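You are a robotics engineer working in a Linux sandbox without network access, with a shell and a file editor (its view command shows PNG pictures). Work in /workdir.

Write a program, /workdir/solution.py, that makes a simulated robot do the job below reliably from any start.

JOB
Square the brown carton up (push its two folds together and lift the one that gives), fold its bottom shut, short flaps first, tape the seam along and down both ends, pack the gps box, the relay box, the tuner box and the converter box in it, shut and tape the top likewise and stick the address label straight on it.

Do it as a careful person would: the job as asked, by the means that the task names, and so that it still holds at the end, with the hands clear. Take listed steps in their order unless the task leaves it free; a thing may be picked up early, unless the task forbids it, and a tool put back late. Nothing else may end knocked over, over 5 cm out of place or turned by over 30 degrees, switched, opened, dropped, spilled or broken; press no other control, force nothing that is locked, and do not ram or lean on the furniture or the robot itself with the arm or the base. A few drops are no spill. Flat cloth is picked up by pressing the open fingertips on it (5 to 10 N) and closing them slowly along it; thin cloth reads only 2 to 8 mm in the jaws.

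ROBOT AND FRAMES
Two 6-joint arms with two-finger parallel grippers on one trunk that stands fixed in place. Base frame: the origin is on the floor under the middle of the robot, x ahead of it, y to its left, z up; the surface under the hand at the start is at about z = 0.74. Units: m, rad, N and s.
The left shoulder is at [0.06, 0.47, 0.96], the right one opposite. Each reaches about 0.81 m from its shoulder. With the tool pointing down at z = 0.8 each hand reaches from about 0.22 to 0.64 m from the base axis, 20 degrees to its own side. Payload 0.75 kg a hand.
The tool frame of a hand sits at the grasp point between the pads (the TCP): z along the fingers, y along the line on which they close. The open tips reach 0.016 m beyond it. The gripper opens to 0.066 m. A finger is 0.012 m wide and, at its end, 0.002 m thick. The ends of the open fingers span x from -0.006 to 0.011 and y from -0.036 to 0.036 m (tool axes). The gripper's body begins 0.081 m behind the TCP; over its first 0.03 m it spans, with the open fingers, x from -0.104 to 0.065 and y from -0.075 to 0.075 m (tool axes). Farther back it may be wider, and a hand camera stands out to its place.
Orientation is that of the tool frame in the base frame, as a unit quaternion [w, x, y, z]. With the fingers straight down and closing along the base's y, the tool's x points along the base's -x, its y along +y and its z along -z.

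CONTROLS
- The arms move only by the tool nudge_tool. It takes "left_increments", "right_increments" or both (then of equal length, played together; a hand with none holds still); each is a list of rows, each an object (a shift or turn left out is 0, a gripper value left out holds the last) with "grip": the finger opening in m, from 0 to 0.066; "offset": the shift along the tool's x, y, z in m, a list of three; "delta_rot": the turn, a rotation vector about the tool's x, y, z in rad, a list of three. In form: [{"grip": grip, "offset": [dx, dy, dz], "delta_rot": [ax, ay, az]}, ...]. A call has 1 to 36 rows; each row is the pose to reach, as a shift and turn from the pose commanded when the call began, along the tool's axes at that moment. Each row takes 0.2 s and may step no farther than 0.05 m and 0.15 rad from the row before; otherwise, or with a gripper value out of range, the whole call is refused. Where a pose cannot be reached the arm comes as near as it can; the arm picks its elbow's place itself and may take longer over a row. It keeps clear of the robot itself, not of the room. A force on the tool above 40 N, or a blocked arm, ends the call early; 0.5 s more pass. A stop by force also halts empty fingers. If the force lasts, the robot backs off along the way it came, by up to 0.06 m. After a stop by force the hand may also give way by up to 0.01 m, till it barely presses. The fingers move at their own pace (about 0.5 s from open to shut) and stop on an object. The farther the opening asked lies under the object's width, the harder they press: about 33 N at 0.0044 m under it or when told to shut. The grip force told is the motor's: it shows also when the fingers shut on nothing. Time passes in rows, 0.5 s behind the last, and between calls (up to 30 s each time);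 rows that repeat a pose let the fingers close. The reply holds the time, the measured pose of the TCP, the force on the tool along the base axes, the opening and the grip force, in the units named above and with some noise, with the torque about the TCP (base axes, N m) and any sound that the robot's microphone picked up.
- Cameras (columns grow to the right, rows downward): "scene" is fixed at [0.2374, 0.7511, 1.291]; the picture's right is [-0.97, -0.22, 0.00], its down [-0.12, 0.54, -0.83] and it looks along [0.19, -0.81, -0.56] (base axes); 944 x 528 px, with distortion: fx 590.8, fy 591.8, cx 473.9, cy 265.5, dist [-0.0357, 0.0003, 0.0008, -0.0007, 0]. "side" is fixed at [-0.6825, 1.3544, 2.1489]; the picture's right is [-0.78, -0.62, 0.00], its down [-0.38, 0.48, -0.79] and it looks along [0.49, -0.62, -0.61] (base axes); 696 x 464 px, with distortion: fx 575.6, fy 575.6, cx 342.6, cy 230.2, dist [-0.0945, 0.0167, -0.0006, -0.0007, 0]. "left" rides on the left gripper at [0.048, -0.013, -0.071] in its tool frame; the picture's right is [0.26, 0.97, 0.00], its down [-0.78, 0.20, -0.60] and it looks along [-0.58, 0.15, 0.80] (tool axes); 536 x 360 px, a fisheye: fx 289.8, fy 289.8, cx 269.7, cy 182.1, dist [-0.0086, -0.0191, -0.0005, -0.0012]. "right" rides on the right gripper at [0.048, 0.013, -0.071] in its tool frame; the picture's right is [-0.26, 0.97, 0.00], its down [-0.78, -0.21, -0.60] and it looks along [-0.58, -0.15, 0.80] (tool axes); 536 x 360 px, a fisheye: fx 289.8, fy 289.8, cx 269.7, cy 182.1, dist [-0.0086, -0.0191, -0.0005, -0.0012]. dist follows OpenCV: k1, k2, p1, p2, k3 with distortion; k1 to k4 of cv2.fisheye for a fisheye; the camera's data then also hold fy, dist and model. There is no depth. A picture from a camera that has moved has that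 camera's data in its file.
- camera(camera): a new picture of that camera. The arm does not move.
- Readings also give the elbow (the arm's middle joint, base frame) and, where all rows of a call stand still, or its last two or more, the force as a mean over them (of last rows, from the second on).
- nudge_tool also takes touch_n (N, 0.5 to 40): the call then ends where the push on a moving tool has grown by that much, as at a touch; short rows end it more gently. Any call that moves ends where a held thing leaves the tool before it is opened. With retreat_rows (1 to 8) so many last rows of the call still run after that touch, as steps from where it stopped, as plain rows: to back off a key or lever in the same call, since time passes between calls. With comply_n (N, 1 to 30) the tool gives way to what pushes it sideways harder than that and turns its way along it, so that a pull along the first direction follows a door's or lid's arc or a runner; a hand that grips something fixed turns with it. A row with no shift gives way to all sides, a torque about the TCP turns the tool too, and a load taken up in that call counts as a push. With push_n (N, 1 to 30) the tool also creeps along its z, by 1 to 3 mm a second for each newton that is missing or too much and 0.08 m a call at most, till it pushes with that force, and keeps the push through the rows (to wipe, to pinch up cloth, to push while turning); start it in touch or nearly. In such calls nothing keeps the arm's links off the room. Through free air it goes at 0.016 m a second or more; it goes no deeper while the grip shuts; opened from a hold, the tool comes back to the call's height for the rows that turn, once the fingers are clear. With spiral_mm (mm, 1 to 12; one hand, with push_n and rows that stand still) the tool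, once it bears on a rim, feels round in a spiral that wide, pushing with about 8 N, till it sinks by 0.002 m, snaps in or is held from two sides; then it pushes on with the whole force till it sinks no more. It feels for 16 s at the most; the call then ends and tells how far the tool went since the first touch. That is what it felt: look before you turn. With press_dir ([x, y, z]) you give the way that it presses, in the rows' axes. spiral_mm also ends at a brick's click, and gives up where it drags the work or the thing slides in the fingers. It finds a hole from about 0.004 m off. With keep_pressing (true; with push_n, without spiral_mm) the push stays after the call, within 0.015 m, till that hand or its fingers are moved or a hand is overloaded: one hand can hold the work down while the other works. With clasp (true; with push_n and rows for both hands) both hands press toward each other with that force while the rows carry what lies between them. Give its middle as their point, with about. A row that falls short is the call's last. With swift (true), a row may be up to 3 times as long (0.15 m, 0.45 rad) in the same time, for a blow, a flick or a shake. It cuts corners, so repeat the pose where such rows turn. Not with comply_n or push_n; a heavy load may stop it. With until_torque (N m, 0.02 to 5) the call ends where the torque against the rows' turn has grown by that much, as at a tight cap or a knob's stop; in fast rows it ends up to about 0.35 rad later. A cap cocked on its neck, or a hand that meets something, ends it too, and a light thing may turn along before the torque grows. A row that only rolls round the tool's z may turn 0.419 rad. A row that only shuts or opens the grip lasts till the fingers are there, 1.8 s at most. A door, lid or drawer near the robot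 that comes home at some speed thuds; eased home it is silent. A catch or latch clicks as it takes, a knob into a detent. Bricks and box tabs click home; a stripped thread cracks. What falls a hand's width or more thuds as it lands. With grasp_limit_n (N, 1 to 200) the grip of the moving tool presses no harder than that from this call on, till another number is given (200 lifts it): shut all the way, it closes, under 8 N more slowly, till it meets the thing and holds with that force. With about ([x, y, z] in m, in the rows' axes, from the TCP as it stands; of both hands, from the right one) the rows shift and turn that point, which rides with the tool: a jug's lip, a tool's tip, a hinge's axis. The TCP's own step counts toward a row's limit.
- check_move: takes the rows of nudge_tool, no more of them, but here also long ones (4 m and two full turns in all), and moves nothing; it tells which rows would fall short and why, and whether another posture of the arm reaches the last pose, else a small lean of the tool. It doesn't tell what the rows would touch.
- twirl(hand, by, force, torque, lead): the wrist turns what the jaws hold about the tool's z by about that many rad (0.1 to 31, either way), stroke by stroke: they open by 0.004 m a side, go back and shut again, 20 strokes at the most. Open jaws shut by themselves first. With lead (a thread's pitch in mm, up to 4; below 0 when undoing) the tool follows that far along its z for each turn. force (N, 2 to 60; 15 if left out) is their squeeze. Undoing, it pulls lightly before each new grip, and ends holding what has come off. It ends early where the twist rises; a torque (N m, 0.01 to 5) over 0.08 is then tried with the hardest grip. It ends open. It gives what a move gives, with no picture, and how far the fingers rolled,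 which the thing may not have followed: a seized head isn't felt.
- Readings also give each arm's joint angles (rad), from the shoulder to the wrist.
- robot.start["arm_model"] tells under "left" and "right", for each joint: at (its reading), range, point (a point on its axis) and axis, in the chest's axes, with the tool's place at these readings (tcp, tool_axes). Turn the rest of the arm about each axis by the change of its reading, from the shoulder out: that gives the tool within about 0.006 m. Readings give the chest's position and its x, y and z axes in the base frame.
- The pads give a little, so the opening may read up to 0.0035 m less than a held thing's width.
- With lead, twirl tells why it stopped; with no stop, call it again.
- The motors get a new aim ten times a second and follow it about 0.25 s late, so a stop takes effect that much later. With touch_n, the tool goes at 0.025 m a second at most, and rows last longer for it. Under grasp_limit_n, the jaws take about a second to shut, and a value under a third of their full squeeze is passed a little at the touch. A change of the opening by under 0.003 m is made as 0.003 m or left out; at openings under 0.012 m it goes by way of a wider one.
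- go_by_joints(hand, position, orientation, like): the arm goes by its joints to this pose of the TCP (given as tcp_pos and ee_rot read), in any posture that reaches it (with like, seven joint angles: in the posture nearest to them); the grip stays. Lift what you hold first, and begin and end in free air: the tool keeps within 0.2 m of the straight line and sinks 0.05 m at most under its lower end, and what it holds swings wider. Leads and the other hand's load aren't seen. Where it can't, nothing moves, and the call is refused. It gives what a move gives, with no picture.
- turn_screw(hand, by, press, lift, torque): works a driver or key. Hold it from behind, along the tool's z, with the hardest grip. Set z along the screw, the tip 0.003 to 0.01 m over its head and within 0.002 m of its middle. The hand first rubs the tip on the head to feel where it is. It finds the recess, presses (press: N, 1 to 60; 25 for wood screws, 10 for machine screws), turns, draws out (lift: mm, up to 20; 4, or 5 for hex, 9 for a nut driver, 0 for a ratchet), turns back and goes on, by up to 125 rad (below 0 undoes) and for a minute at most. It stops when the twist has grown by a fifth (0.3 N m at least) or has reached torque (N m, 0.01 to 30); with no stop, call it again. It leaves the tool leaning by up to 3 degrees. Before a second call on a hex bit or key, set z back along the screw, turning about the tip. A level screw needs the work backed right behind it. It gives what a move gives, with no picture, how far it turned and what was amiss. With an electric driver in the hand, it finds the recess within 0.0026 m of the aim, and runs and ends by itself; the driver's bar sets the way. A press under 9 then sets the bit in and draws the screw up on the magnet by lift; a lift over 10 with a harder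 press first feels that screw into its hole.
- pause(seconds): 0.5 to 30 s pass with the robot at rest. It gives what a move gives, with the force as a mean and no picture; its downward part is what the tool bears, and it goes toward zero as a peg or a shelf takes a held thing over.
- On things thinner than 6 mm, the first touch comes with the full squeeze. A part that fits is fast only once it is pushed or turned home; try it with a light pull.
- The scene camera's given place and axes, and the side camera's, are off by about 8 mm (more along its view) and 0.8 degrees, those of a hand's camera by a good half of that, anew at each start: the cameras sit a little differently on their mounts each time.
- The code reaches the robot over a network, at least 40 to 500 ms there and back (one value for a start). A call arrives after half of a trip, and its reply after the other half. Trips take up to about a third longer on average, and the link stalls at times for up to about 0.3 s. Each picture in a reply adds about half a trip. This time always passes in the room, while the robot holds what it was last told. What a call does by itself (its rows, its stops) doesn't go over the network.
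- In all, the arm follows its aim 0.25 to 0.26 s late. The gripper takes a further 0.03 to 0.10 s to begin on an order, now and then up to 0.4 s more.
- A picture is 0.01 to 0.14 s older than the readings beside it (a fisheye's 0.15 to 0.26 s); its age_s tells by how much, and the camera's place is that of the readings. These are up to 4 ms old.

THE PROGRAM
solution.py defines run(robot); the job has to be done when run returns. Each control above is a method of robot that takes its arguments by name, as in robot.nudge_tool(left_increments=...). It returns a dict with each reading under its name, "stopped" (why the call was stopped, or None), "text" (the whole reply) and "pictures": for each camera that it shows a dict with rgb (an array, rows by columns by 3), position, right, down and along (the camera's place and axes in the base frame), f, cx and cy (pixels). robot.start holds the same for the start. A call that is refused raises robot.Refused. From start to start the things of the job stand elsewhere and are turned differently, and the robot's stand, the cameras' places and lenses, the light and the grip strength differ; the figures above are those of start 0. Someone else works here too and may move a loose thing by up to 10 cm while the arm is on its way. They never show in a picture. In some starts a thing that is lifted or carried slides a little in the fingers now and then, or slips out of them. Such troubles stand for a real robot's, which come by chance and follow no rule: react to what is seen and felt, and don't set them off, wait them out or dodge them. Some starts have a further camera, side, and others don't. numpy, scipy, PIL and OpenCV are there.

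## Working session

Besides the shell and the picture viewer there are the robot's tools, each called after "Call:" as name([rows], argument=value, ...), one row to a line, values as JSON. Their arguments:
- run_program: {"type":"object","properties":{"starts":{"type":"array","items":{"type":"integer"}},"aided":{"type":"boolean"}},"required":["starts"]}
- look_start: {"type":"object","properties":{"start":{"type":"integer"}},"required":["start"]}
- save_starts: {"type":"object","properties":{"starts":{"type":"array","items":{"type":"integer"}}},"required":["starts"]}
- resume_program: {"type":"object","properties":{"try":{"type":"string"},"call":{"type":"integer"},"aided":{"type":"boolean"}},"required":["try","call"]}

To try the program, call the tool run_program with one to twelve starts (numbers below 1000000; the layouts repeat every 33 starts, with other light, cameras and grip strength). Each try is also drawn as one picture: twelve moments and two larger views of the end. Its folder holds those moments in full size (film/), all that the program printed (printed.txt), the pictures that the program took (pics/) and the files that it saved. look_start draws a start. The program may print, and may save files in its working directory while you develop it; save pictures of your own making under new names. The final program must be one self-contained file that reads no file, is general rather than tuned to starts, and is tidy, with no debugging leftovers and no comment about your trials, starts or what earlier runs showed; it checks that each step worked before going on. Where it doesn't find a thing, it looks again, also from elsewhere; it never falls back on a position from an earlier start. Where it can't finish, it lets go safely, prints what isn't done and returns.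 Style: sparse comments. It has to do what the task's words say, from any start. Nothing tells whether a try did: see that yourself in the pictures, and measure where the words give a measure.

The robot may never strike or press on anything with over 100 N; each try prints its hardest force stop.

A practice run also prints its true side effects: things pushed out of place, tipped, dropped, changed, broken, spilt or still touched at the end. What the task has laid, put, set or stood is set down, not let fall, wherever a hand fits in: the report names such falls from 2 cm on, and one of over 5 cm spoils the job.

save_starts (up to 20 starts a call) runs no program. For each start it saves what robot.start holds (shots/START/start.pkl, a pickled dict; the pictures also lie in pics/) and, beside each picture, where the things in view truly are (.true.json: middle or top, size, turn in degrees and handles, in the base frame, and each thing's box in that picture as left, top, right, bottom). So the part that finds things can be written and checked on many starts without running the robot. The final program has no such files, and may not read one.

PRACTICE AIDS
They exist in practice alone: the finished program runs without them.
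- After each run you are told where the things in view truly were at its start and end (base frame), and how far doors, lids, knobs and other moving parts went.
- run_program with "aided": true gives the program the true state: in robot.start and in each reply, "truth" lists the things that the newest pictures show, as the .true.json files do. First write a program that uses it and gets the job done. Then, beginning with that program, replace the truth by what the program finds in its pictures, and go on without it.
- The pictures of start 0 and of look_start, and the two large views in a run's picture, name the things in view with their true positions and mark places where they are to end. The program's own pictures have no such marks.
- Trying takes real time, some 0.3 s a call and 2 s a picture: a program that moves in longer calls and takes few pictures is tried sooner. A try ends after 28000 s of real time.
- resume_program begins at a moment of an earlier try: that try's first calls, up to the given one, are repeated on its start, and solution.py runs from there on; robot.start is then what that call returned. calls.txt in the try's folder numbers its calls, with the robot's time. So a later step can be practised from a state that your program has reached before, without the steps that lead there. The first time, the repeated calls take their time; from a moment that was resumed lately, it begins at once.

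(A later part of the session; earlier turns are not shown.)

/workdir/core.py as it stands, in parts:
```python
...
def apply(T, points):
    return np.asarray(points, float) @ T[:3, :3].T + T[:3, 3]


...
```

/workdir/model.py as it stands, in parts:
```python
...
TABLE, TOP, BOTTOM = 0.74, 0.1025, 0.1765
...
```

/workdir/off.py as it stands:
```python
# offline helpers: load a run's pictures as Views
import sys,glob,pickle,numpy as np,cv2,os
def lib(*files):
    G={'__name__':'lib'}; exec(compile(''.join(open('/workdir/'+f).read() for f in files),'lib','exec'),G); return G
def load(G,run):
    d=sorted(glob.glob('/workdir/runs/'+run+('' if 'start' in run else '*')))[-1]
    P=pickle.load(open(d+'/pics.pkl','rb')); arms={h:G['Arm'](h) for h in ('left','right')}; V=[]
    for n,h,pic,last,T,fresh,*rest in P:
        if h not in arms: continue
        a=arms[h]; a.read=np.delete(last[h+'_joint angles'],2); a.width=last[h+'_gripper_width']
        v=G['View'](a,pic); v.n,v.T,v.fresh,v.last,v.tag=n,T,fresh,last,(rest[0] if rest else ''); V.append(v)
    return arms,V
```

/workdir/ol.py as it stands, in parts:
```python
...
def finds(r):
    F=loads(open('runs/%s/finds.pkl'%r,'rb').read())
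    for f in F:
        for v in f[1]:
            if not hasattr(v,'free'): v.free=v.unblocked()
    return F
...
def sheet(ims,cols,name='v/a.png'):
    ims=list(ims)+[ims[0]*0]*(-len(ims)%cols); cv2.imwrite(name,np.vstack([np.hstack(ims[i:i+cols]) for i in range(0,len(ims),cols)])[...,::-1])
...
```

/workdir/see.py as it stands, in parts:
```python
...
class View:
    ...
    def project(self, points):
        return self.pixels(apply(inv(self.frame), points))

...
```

```bash
cd /workdir; W=120 C=9000 ./lg 132 23 '.' | sed 's/ l[-0-9]*,[-0-9]*,[-0-9]* r[-0-9]*,[-0-9]*,[-0-9]*//g' | cut -c700-
```

```text
close up low -0.2 touch 3.0 up 3.7 | 439,49,742 y-96 t0;down 3.7 y -246 span 366 | 439,50,743 y-97 t1;lift 0.3 | 440,55,752 y-97 t4;push 2.0 | lw=14 441,55,744 y-97 t1;push 11.9 | lw=32 441,54,744 y-97 t1;arc84 | lw=90 431,-30,756 y-95 t8;arc96 | lw=95 431,-27,742 y-95 t0;roof |;arc108 | lw=113;arc135 | lw=135 429,-48,758 y-94 t9; find tube: ok (898 .41 .97) (93 .10 .96) err 6,-8,2 -1.0;seen tube | lw=89 427,-48,742 y-96 t0;== make_square |;pinched 2.7 2.7 low 36 | lbf=1 rbf=2 428,-50,742 y-96 t0;carried | lbf=-1 lw=90 rbf=3 266,-76,886 y-71 t69;foot | lbf=-2 lw=89 264,-77,862 y-70 t70;rolled | lbf=2 lw=90 rbf=1 314,-59,867 y-71 t90; find upturned carton: ok (1213 .39 .91) (259 .17 .92) err 2,-7,-2 -1.4;seen upturned carton | lbf=1 lw=89 315,-60,866 y-71 t90;pinched 2.4 2.4 | lbf=0 rbf=-0; find upturned carton: ok (1266 .44 .93) err 0,-7,-2 -1.1;seen upturned carton | lbf=-1 rbf=1 325,-110,866 y-44 t90;shorts in | kbf=-1 lbf=148 lw=87 rbf=148 321,-105,866 y-45 t90; find tucked bottom: ok (1369 .49 .91) (996 .37 .84) err -1,-7,0 -0.9;seen tucked bottom | lbf=90 rbf=90 323,-107,866 y-45 t90;90 | kbf=90 fbf=90 lw=88 333,-100,866 y-45 t90;held 2.3 | ftf=2 lbf=91 rbf=91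 332,-101,866 y-45 t90; find shut bottom: ok (739 .64 .84) err 0,-6,-1 -0.3;seen shut bottom | ktf=4; find tape gun: ok (598 .85 .96 .74) err 0,-10,1 -0.7; find tape gun: ok (565 .87 .63 .76) err 2,-8,0 -0.6;gripped 22.5 25.6 |;gun up |;at wall r1,0,0 |; roller [ 10 -130 -40.] el 130 off [ 7 -8 -12.] [-0 2 -1.] w22.2 [-0.2, -0.06, -0.02]; held [ 4 0 -5.] true [ 6 -10 -10.] [0.59 0.62 0.64];EXTRA rip;on wall r1,-4,3 |; roller [ 18 -119 -49.] el 127 off [ 8 9 -19.] [-1 5 5.] w22.8 [-0.51, -0.51, 0.07];up wall r1,-6,-3 |; roller [ 25 -120 -18.] el 126 off [ 8 16 -22.] [-1 6 7.] w23.1 [-0.41, -0.54, -0.04];on top r-1,-1,0 |; roller [ 18 -78 15.] el 102 off [ 2 -9 -18.] [-1 5 -0.] w21.6 [0.34, 0.2, 0.06];EXTRA snap;along r-2,4,-2 |; roller [15 6 16.] el 91 off [ 0 -11 -16.] [-1 5 -1.] w21.9 [0.5, 0.17, -0.07];MOVED 157 red tape gun [0.427, -0.083, 1.072] 55.0 [0.296, 0.041, 1.072] -43.0 0.06;EXTRA rip, rip, rip;end r-2,4,7 | lbf=90 331,-101,866 y-45 t90; roller [ 1 87 15.] el 52 off [-3 9 -5.] [-0 2 4.] w22.5 [-0.26, -0.19, 0.04];EXTRA rip;down 27 1 r-8,3,4 |; roller [ -5 133 -28.] el 24 off [-11 -24 5.] [-0 0 -7.] w23.1 [0.58, 0.49, -0.02];EXTRA rip;down 36 2 r-12,5,6 | 332,-101,866 y-45 t90; roller [ -6 132 -36.] el 26 off [-13 -32 6.] [ 0 -0 -10.] w24.0 [0.56, 0.56, 0.09];down 40 2 r-12,5,5 |; roller [ -4 133 -41.] el 27 off [-13 -33 4.] [ -0 0 -10.] w24.0 [0.61, 0.59, -0.03];EXTRA snap;cut r1,1,4 |; roller [ -5 196 55.] el 65 off [-11 -37 3.] [ -0 0 -10.] w24.0 [0.17, 0.07, -0.12];lying r0,-1,1 | 330,-103,866 y-45 t90; find taped bottom: ok (1213 .47 .89 .33) (677 .32 .74) err -1,-6,1 -0.4;seen taped bottom |;== make_bottom |; find taped bottom: ok (1075 .42 .92 .30) err 2,-6,1 -1.0;seen taped bottom | rbf=90 279,-75,866 y-75 t90;clasped | ftf=-0 283,-79,867 y-74 t90;turned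 | 365,-33,957 y-83 t164; find lying carton: ok (834 .46 .96) (74 .18 .86 .00) err 2,-8,1 -0.8;seen lying carton | ktf=1 448,-22,895 y-86 t180;pinched 2.7 2.7 low 31 | ltf=4 450,-20,896 y-88 t179;carried | rtf=-2 423,31,856 y-97 t106;foot | ltf=2 rtf=1 423,28,832 y-97 t106;rolled | ltf=1 rtf=6 443,26,792 y-96 t90; find open carton: ok (853 .38 .93) (238 .18 .94) err 8,-6,-3 -0.6;seen open carton | rtf=1 445,28,792 y-96 t90;== turn_over |;EXTRA ;EXTRA ; find gps box: ok (388 .84 .96) err -1,10,1 -0.5;EXTRA ;EXTRA ;EXTRA ; find gps box: ok (649 1.12 .96) err -2,13,3 -0.7;EXTRA ;EXTRA ;gps box w 51.3 l0,-3,0 |;EXTRA ;EXTRA ;EXTRA ;EXTRA ;EXTRA ;EXTRA ;low w 51.3 l-7,-1,-7 | 445,27,792 y-96 t90;EXTRA ;EXTRA ;EXTRA ;EXTRA ; find open carton: ok (827 .37 .92) err 8,-6,-2 -0.6;seen open carton | 445,28,792 y-96 t90; at [38 -2 19.] 175.0 0;EXTRA ;EXTRA ; find relay box: ok (434 .78 .96) err 10,2,2 -0.5;EXTRA ;EXTRA ;EXTRA ; find relay box: ok (574 1.11 .96) err 10,2,2 -0.6;EXTRA ;EXTRA ;relay box w 51.3 l-5,5,-3 |;EXTRA ;EXTRA ;EXTRA ;EXTRA ;EXTRA ;EXTRA ;low w 51.3 l-4,0,-6 | 445,27,792 y-96 t90;EXTRA ;EXTRA ;EXTRA ;EXTRA ; find open carton: ok (813 .36 .91) err 8,-6,-3 -0.6;seen open carton | ltf=-0 445,28,792 y-96 t90; at [24 62 20.] -94.0 0;EXTRA ;EXTRA ; find tuner box: ok (346 .66 .91) err 11,1,1 -0.6;EXTRA ;EXTRA ;EXTRA ; find tuner box: ok (420 .90 .94) err 14,2,1 -1.2;EXTRA ;EXTRA ;tuner box w 34.8 l2,2,0 |;EXTRA ;EXTRA ;EXTRA ;EXTRA ;EXTRA ;EXTRA ;low w 34.8 l-7,-1,-9 | ftf=-1 446,28,792 y-96 t89;EXTRA ;EXTRA ;EXTRA ;EXTRA ; find open carton: ok (771 .35 .91) err 7,-5,-2 -0.4;seen open carton | ftf=-2 445,28,792 y-96 t90; at [ 19 -57 19.] -97.0 0;EXTRA the arm was blocked (upper arm on something outside); the commanded pose is now the measured one;EXTRA ;EXTRA ; find converter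 box: ok (368 .76 .96) err 8,1,1 -0.9;EXTRA ;EXTRA ;EXTRA ; find converter box: ok (615 1.09 .95) err 9,1,2 -0.2;EXTRA ;EXTRA ;converter box w 45.3 l0,2,-6 |;EXTRA ;EXTRA ;EXTRA ;EXTRA ;EXTRA ;EXTRA ;low w 45.3 l-5,1,-8 |;EXTRA ;EXTRA ;EXTRA ;EXTRA ; find open carton: ok (786 .35 .94) err 7,-5,-1 -0.3;seen open carton | 446,28,792 y-96 t90; at [40 -2 53.] -95.0 0;== fill |;pinched 2.4 2.7 | ltf=1 rtf=0 446,27,792 y-96 t90; find open carton: ok (1083 .42 .93) err -1,-7,-1 -1.5;seen open carton | ftf=-1 ltf=0 433,-4,792 y-45 t90;shorts in | ktf=0 ltf=149 rtf=149 433,-5,792 y-47 t90; find tucked top: ok (1303 .51 .96) (956 .39 .88) err 0,-8,-1 -0.2;seen tucked top | ltf=90 rtf=90 434,-5,792 y-47 t90;MOVED 348 gps box [0.409, -0.036, 0.759] -135.0 [0.423, -0.024, 0.759] -135.0 0.12;MOVED 348 relay box [0.354, 0.0, 0.76] -44.0 [0.368, 0.013, 0.76] -44.0 0.12;MOVED 348 tuner box [0.432, -0.088, 0.759] -47.0 [0.446, -0.076, 0.759] -47.0 0.10;MOVED 348 converter box [0.41, -0.035, 0.793] -46.0 [0.424, -0.022, 0.793] -45.0 0.10;90 | ktf=90 ftf=90 447,7,792 y-46 t90;held 2.5 | ltf=92 rtf=91; find shut top: ok (626 .70 .78) err -1,-10,-1 -0.3;seen shut top |; find tape gun: ok (587 .83 .96 .77) err 0,-8,1 -0.4; find tape gun: ok (570 .86 .65 .77) err 3,-7,1 -0.4;gripped 21.9 24.8 |;gun up |;at wall r2,0,-2 |; roller [ 8 -131 -38.] el 130 off [ 7 -6 -8.] [-0 2 -0.] w21.9 [-0.18, -0.01, 0.0]; held [8 0 1.] true [ 5 -8 -7.] [0.43 0.55 0.67];MOVED 372 red tape gun [0.581, -0.242, 0.88] 133.0 [0.572, -0.23, 0.881] 133.0 0.06;EXTRA rip;on wall r3,-4,2 |; roller [ 8 -117 -38.] el 129 off [ 0 2 -10.] [-0 2 2.] w22.2 [-0.49, -0.53, 0.07];up wall r5,-7,1 |; roller [ 15 -116 -9.] el 129 off [ -0 8 -17.] [-1 5 4.] w22.8 [-0.37, -0.59, -0.03];EXTRA snap, rip;on top r1,-2,6 |; roller [ 10 -80 16.]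 el 101 off [ -5 -9 -12.] [-1 4 -1.] w21.9 [0.27, 0.22, -0.06];EXTRA rip, rip;along r0,1,5 |; roller [ 7 7 16.] el 90 off [ -7 -10 -10.] [-1 4 -1.] w21.9 [0.36, 0.25, -0.07];EXTRA rip, rip, rip;end r-2,2,6 | ltf=91; roller [ -6 101 15.] el 55 off [-10 -3 4.] [-0 0 1.] w21.9 [-0.28, -0.14, 0.04];EXTRA rip;EXTRA rip;down 33 2 r-10,4,5 | rtf=90; roller [-21 137 -24.] el 22 off [-19 -22 21.] [ 1 -4 -6.] w22.8 [0.49, 0.49, 0.02];down 46 2 r-13,6,7 |; roller [-27 137 -33.] el 25 off [-21 -24 28.] [ 1 -6 -7.] w23.1 [0.48, 0.49, 0.01];EXTRA snap;cut r2,-3,4 |; roller [-25 194 66.] el 61 off [-18 -25 25.] [ 1 -6 -6.] w23.1 [0.25, 0.03, -0.1];lying r-1,0,1 |; find taped top: ok (1312 .54 .68 .81) (485 .27 .82) err -1,-10,-1 -0.6;seen taped top |;== make_top l-5,-4,-1 
```

View /workdir/runs/132_start23/film.png

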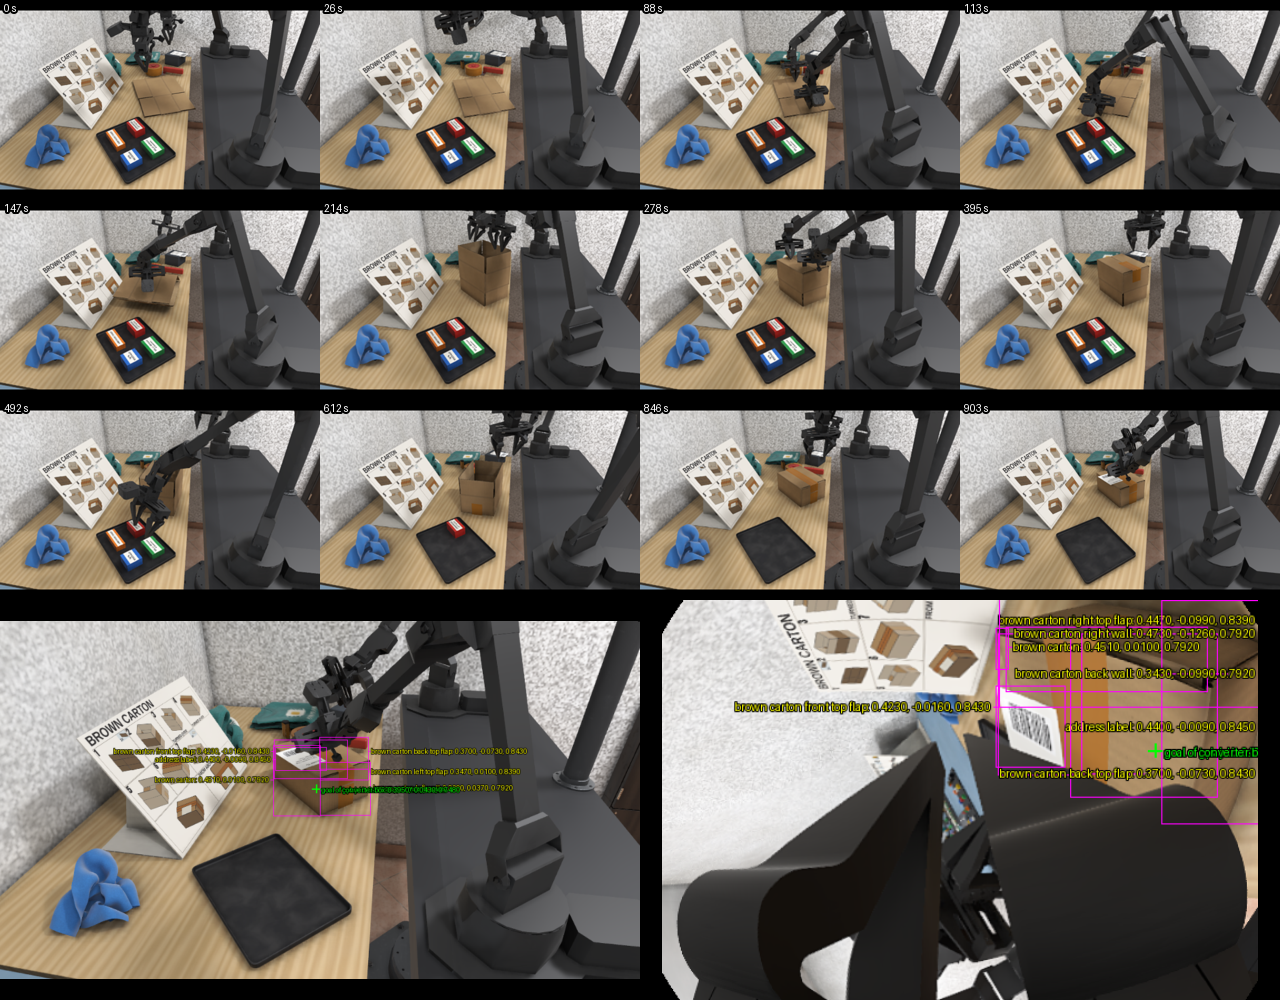

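```bash
cd /workdir && tail -12 runs/132_start23/log.txt | cut -c1-150; cat ol.py | head -60; for s in 9 6; do W=100 C=3000 ./lg 132 $s 'wall|top|along|end|down [0-9]+ [0-9]|cut|roller|held|EXTRA [rs]|taped' | sed 's/ r[-0-9]*,[-0-9]*,[-0-9]*//g; s/ w2[0-9.]* [^;]*;/;/g'; done
```

```text
   find taped top: ok (1312 .54 .68 .81) (485 .27 .82) err -1,-10,-1 -0.6
seen taped top [395 t847] l-5,-4,-1 F0,0,-2 r1,1,0 F-2,-2,-1 |
== make_top [395 t847] l-5,-4,-1 F0,0,-2 r1,1,0 F-2,-2,-1 |
   find label: ok (396 1.04 .94) err 0,-4,2 -0.5
   find label: ok (294 .68 .93) err -4,3,1 -3.7
   label taken [ 328. -476.  914.] yaw -112 38 [884. 943.]
   find taped top: ok (595 .49 .77 .75) err 23,-7,1 -0.5 FAR
seen taped top [412 t874] l-3,-2,2 F2,-4,0 r0,-3,0 F0,1,-3 |
   label above [37. 12. 94.] yaw 5 34 [ 64.8432 121.8432]
   label down [45. 12. 21.] yaw 4 30 [-4.1568 45.8432]
   label out [38.  3.  4.] yaw 4 5 [0.8432 5.8432]
['442,run', '1569,run', '1561,address', '1493,smooth_label', '282,swing', '296,move', '311,leg', '181,need'] <run_path>.Failed: the right hand cannot 
import off,sys,glob,builtins,time
G=off.lib('core.py','dev.py','see.py','cal.py','fit.py','model.py'); globals().update({k:v for k,v in G.items() if k[:2]!='__'}); print=builtins.print
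st=pickle.load(open('shots/1/start.pkl','rb'))
def nominal(h):
    a=Arm(h); a.read=np.delete(st[h+'_joint angles'],2); a.width=0.066; View(a,st['pictures'][h]); return a.mount
def finds(r):
    F=loads(open('runs/%s/finds.pkl'%r,'rb').read())
    for f in F:
        for v in f[1]:
            if not hasattr(v,'free'): v.free=v.unblocked()
    return F
def ortho(v,z=0.74,x=(0.2,0.8),y=(-0.55,0.55),res=0.001):
    X,Y=np.meshgrid(np.arange(x[1],x[0],-res),np.arange(y[1],y[0],-res),indexing='ij'); p=v.project(np.dstack([X,Y,X*0+z])).astype(np.float32)
    return cv2.remap(v.rgb,p,None,cv2.INTER_CUBIC),cv2.remap(v.free,p,None,cv2.INTER_NEAREST)
def sheet(ims,cols,name='v/a.png'):
    ims=list(ims)+[ims[0]*0]*(-len(ims)%cols); cv2.imwrite(name,np.vstack([np.hstack(ims[i:i+cols]) for i in range(0,len(ims),cols)])[...,::-1])
def draw(v,shape,F,col=(0,255,255),im=None,k=1):
    im=cv2.resize(v.rgb,None,fx=k,fy=k,interpolation=cv2.INTER_CUBIC) if im is None else im
    eye=(inv(F)@v.frame)[:3,3]; E=shape.edges; ok=unhidden(E.reshape(-1,3),np.array(shape.faces),eye).reshape(-1,2).all(1)
    P=(v.project(apply(F,E[ok]))+0.5)*k-0.5
    for a,c in P: m=(a+c)/2; d=(c-a)*0.2; cv2.line(im,((m-d)*16).astype(int).tolist(),((m+d)*16).astype(int).tolist(),col,1,cv2.LINE_AA,4)
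    for n,S in shape.spots.items():
        for p in (v.project(apply(F,S[unhidden(S,np.array(shape.faces),eye)]))+0.5)*k-0.5: cv2.circle(im,p.astype(int).tolist(),1,(255,0,255),-1)
    return im
def err(T,F): D=inv(T)@F; return np.r_[D[:3,3]*1000,wrap(heading(D[:3,0]),180)].round(1)

def crop(v,F,z,x,y,res):
    X,Y=np.meshgrid(np.arange(x[1],x[0],-res),np.arange(y[1],y[0],-res),indexing='ij'); p=v.project(apply(F,np.dstack([X,Y,X*0+z]))).astype(np.float32)
    return cv2.remap(v.rgb,p,None,cv2.INTER_CUBIC).astype(float),cv2.remap(v.free,p,None,cv2.INTER_NEAREST)
def mean(views,F,*a):
    c=[crop(v,F,*a) for v in views]; S=np.array([np.where(m[...,None]>0,i,np.nan) for i,m in c if m.mean()>0.5]); return np.uint8(np.clip(np.nan_to_num(np.nanmedian(S,0)),0,255))
import warnings; warnings.simplefilter('ignore')
def tbox(T,name): t=T[name+' box']; return pose((*t['centre'][:2],t['foot_top_z'][0]),Rz(t['yaw']+(0 if name=='gps' else 90)))
def cartons(r):
    taped_=False
    for i,f in enumerate(finds(r)):
        if f[0]=='held': taped_=True
        if f[0]!='carton' or len(f[1])>6: continue
        s=f[3][0].replace('half shut','tucked')
        if not s.startswith('shut'): taped_=False
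        yield i,(s.replace('shut','taped') if taped_ else s),f[3][1],f[1],f[4]
held 1.7 l1,-2,2 | ktf=3 337,-113,866 y-44 t89;at wall |; roller [ 16 -141 -38.] el 129 off [ -1 2 -17.] [-1 3 1.]; held [ -2 0 -10.] true [ -2 1 -18.] [0.89 0.85 0.7 ];EXTRA rip;on wall | fbf=89 lbf=91 330,-112,866 y-44 t87; roller [ 9 -122 -42.] el 129 off [ 1 5 -9.] [-0 1 2.];up wall | fbf=88 328,-111,866 y-44 t87; roller [ 11 -118 -5.] el 131 off [ 2 7 -10.] [-0 1 3.];EXTRA snap, rip;on top | fbf=90 340,-113,866 y-43 t90; roller [ 10 -90 11.] el 100 off [ 1 1 -10.] [-0 1 1.];EXTRA rip, rip;along | 339,-113,866 y-43 t90; roller [ 8 -7 12.] el 89 off [ 2 -1 -9.] [-0 1 -0.];EXTRA rip, rip, rip;end | ktf=2 340,-113,866 y-43 t90; roller [ 3 83 12.] el 52 off [ 5 5 -3.] [ 0 -1 2.];EXTRA rip;EXTRA rip;down 13 2 |; roller [ 2 121 -13.] el 17 off [ 4 -4 -4.] [ 0 -1 -1.];EXTRA rip;down 22 3 |; roller [ 2 121 -22.] el 19 off [ 3 -4 -4.] [ 0 -1 -1.];down 36 3 |; roller [ 1 122 -37.] el 23 off [ 2 -9 -3.] [ 0 -1 -2.];EXTRA rip;down 46 4 |; roller [ 2 122 -46.] el 25 off [ 1 -10 -3.] [ 0 -1 -3.];EXTRA snap;cut |; roller [ 2 167 59.] el 57 off [ 3 -8 -3.] [ 0 -1 -2.]; find taped bottom: ok (1181 .45 .73 .83) (647 .30 .86) err -3,2,2 -0.7;seen taped bottom l-1,0,-1 |; find taped bottom: ok (1060 .37 .78 .83) err -2,0,-1 -0.5;seen taped bottom l-1,-1,-2 | lbf=90 298,-77,861 y-79 t88;

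held -0.4 l3,-2,0 | ftf=3 334,-114,866 y-45 t89;at wall |; roller [ 12 -137 -44.] el 129 off [ 7 4 -13.] [-1 5 1.]; held False true [ 7 4 -13.] [0.29 0.53 0 ];on wall | fbf=87 326,-112,866 y-45 t87; roller [ 15 -119 -46.] el 130 off [ 7 7 -13.] [-1 5 2.];up wall | fbf=86 323,-112,866 y-45 t86; roller [ 13 -112 -6.] el 132 off [ 7 5 -11.] [-1 5 1.];on top | fbf=90 338,-115,866 y-45 t90; roller [ 13 -85 15.] el 103 off [ 6 -1 -11.] [-1 4 -1.];along | ftf=4 lbf=91 336,-116,866 y-45 t90; roller [11 -1 15.] el 92 off [ 6 -2 -10.] [-1 4 -1.];EXTRA rip, rip;end | ktf=3 rbf=91; roller [ 3 72 14.] el 51 off [ 8 20 -4.] [-0 1 5.];EXTRA rip;EXTRA snap, rip;down 22 2 | lbf=90 345,-121,866 y-43 t90; roller [ -2 119 -24.] el 22 off [ 4 -13 2.] [ 0 -1 -5.];down 31 2 |; roller [ -3 118 -31.] el 24 off [ 4 -13 1.] [ 0 -1 -5.];EXTRA rip;down 42 3 |; roller [ -3 117 -41.] el 25 off [ 5 -10 1.] [ 0 -1 -4.];EXTRA snap;cut |; roller [ -0 170 58.] el 60 off [ 3 -12 0.] [-0 0 -5.]; find taped bottom: ok (1024 .43 .90 .33) (470 .24 .84) err 2,-1,0 0.9;seen taped bottom l3,3,-4 | ktf=2 ftf=1;
```

```bash
cd /workdir && for r in 121_start1 121_start2 121_start5 121_start7 121_start8 122_start1; do echo -n "$r: "; grep -E "^(at wall|on wall|up wall|on top|along|end|down [0-9]+ [0-9]|cut|EXTRA [rs])" runs/$r/log.txt | sed 's/ \[.*//; s/EXTRA //' | tr '\n' ';'; echo; done
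cat > t6.py <<'E'
from ol import *
import sys
ims=[]
for r in sys.argv[1:]:
    for f in finds(r):
        if f[0]=='find' and f[3][0] in ('taped bottom','taped top') and len(f[1])==2 and len(f[2][0])==2:
            name,F=f[3]; rim=BOTTOM if 'bottom' in name else TOP
            row=[]
            for v in f[1]:
                c=v.project(apply(F,(0,0,rim-0.02))).astype(int); im=cv2.copyMakeBorder(v.rgb,200,200,200,200,0)[c[1]+200-130:c[1]+200+130,c[0]+200-170:c[0]+200+170]
                ims.append(cv2.putText(np.ascontiguousarray(im[::-1,::-1]),r[-3:]+name[5:],(3,15),0,0.5,(255,255,0)))
sheet(ims,4)
E
python3 t6.py 132_start9 132_start6 132_start23
```

```text
121_start1: at wall;rip;on wall;rip;up wall;snap, rip;on top;rip, rip;along;rip, rip, rip;end;rip;rip;rip;snap;cut;at wall;rip;on wall;rip;up wall;rip;on top;rip, rip, rip;along;rip, rip;end;snap the arm was blocked (hand on the robot's body); the commanded pose is now the measured one;
121_start2: row 14 (row 14: the arm can't take that pose from this posture; short by 0.019 m and 0.087 rad);
121_start5: at wall;rip;on wall;rip;up wall;rip;on top;rip, rip;along;rip, rip, rip;end;rip;rip;rip;rip;snap;cut;at wall;rip;on wall;rip;up wall;rip;on top;rip, rip;along;rip, rip, rip;end;rip;rip;rip;rip;snap;cut;
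121_start7: at wall;rip;on wall;rip;up wall;rip, rip;on top;rip, rip;along;rip, rip, rip;end;rip;rip;rip;rip;snap;cut;at wall;rip;on wall;rip;up wall;rip;on top;rip, rip;along;rip, rip, rip;end;rip;rip;rip;
121_start8: at wall;rip;on wall;up wall;snap, rip;on top;rip, rip;along;rip, rip, rip;end;rip;rip;snap;cut;at wall;rip;on wall;rip;up wall;rip;on top;rip, rip;along;rip, rip, rip;end;rip;rip, snap, rip;rip the arm was blocked; the commanded pose is now the measured one;
122_start1: at wall;rip;on wall;up wall;snap, rip;on top;rip, rip, rip;along;rip, rip;end;rip;rip;down 22 2;rip;down 33 3;down 43 3;rip;snap;cut;row 4 (row 4: the arm would meet the robot's body; short by 0.019 m and 0.0 rad);
```

View /workdir/v/a.png

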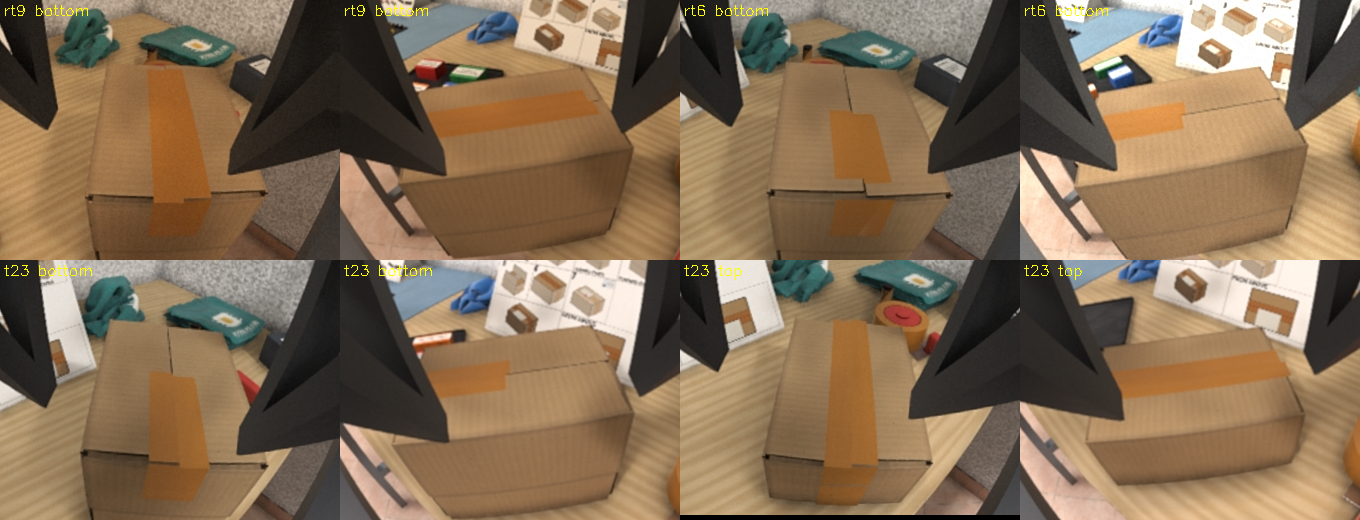

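```bash
cd /workdir && wc -l *.py
```

```text
    43 aid.py
    37 aid_old.py
    23 an1.py
    28 an2.py
    25 an3.py
    12 an4.py
     9 an5.py
    32 ba0.py
    35 ba1.py
    39 ba2.py
    22 ba3.py
    80 cal.py
    35 cam.py
   348 core.py
   125 dev.py
    73 dry.py
    24 e1.py
    14 e10.py
    17 e11.py
     5 e12.py
    35 e13.py
    20 e2.py
    31 e3.py
    49 e4.py
    49 e5.py
    23 e6.py
     5 e7.py
    13 e8.py
    22 e9.py
   136 fit.py
     7 fv.py
     9 insp.py
   612 job.py
   568 job_old.py
    51 kin.py
    15 lay.py
    84 lib0.py
   143 lib1.py
     8 lp.py
     4 main.py
    24 mklay.py
   170 model.py
    15 mont.py
    12 off.py
    41 ol.py
     6 pl.py
    11 pv.py
     5 q.py
    51 see.py
  1569 solution.py
    47 st1.py
    44 st2.py
    84 st3.py
    33 st4.py
    24 st5.py
    11 t1.py
    10 t2.py
    11 t3.py
    19 t4.py
    16 t5.py
    12 t6.py
    13 x.py
    23 zc.py
  5161 total
```

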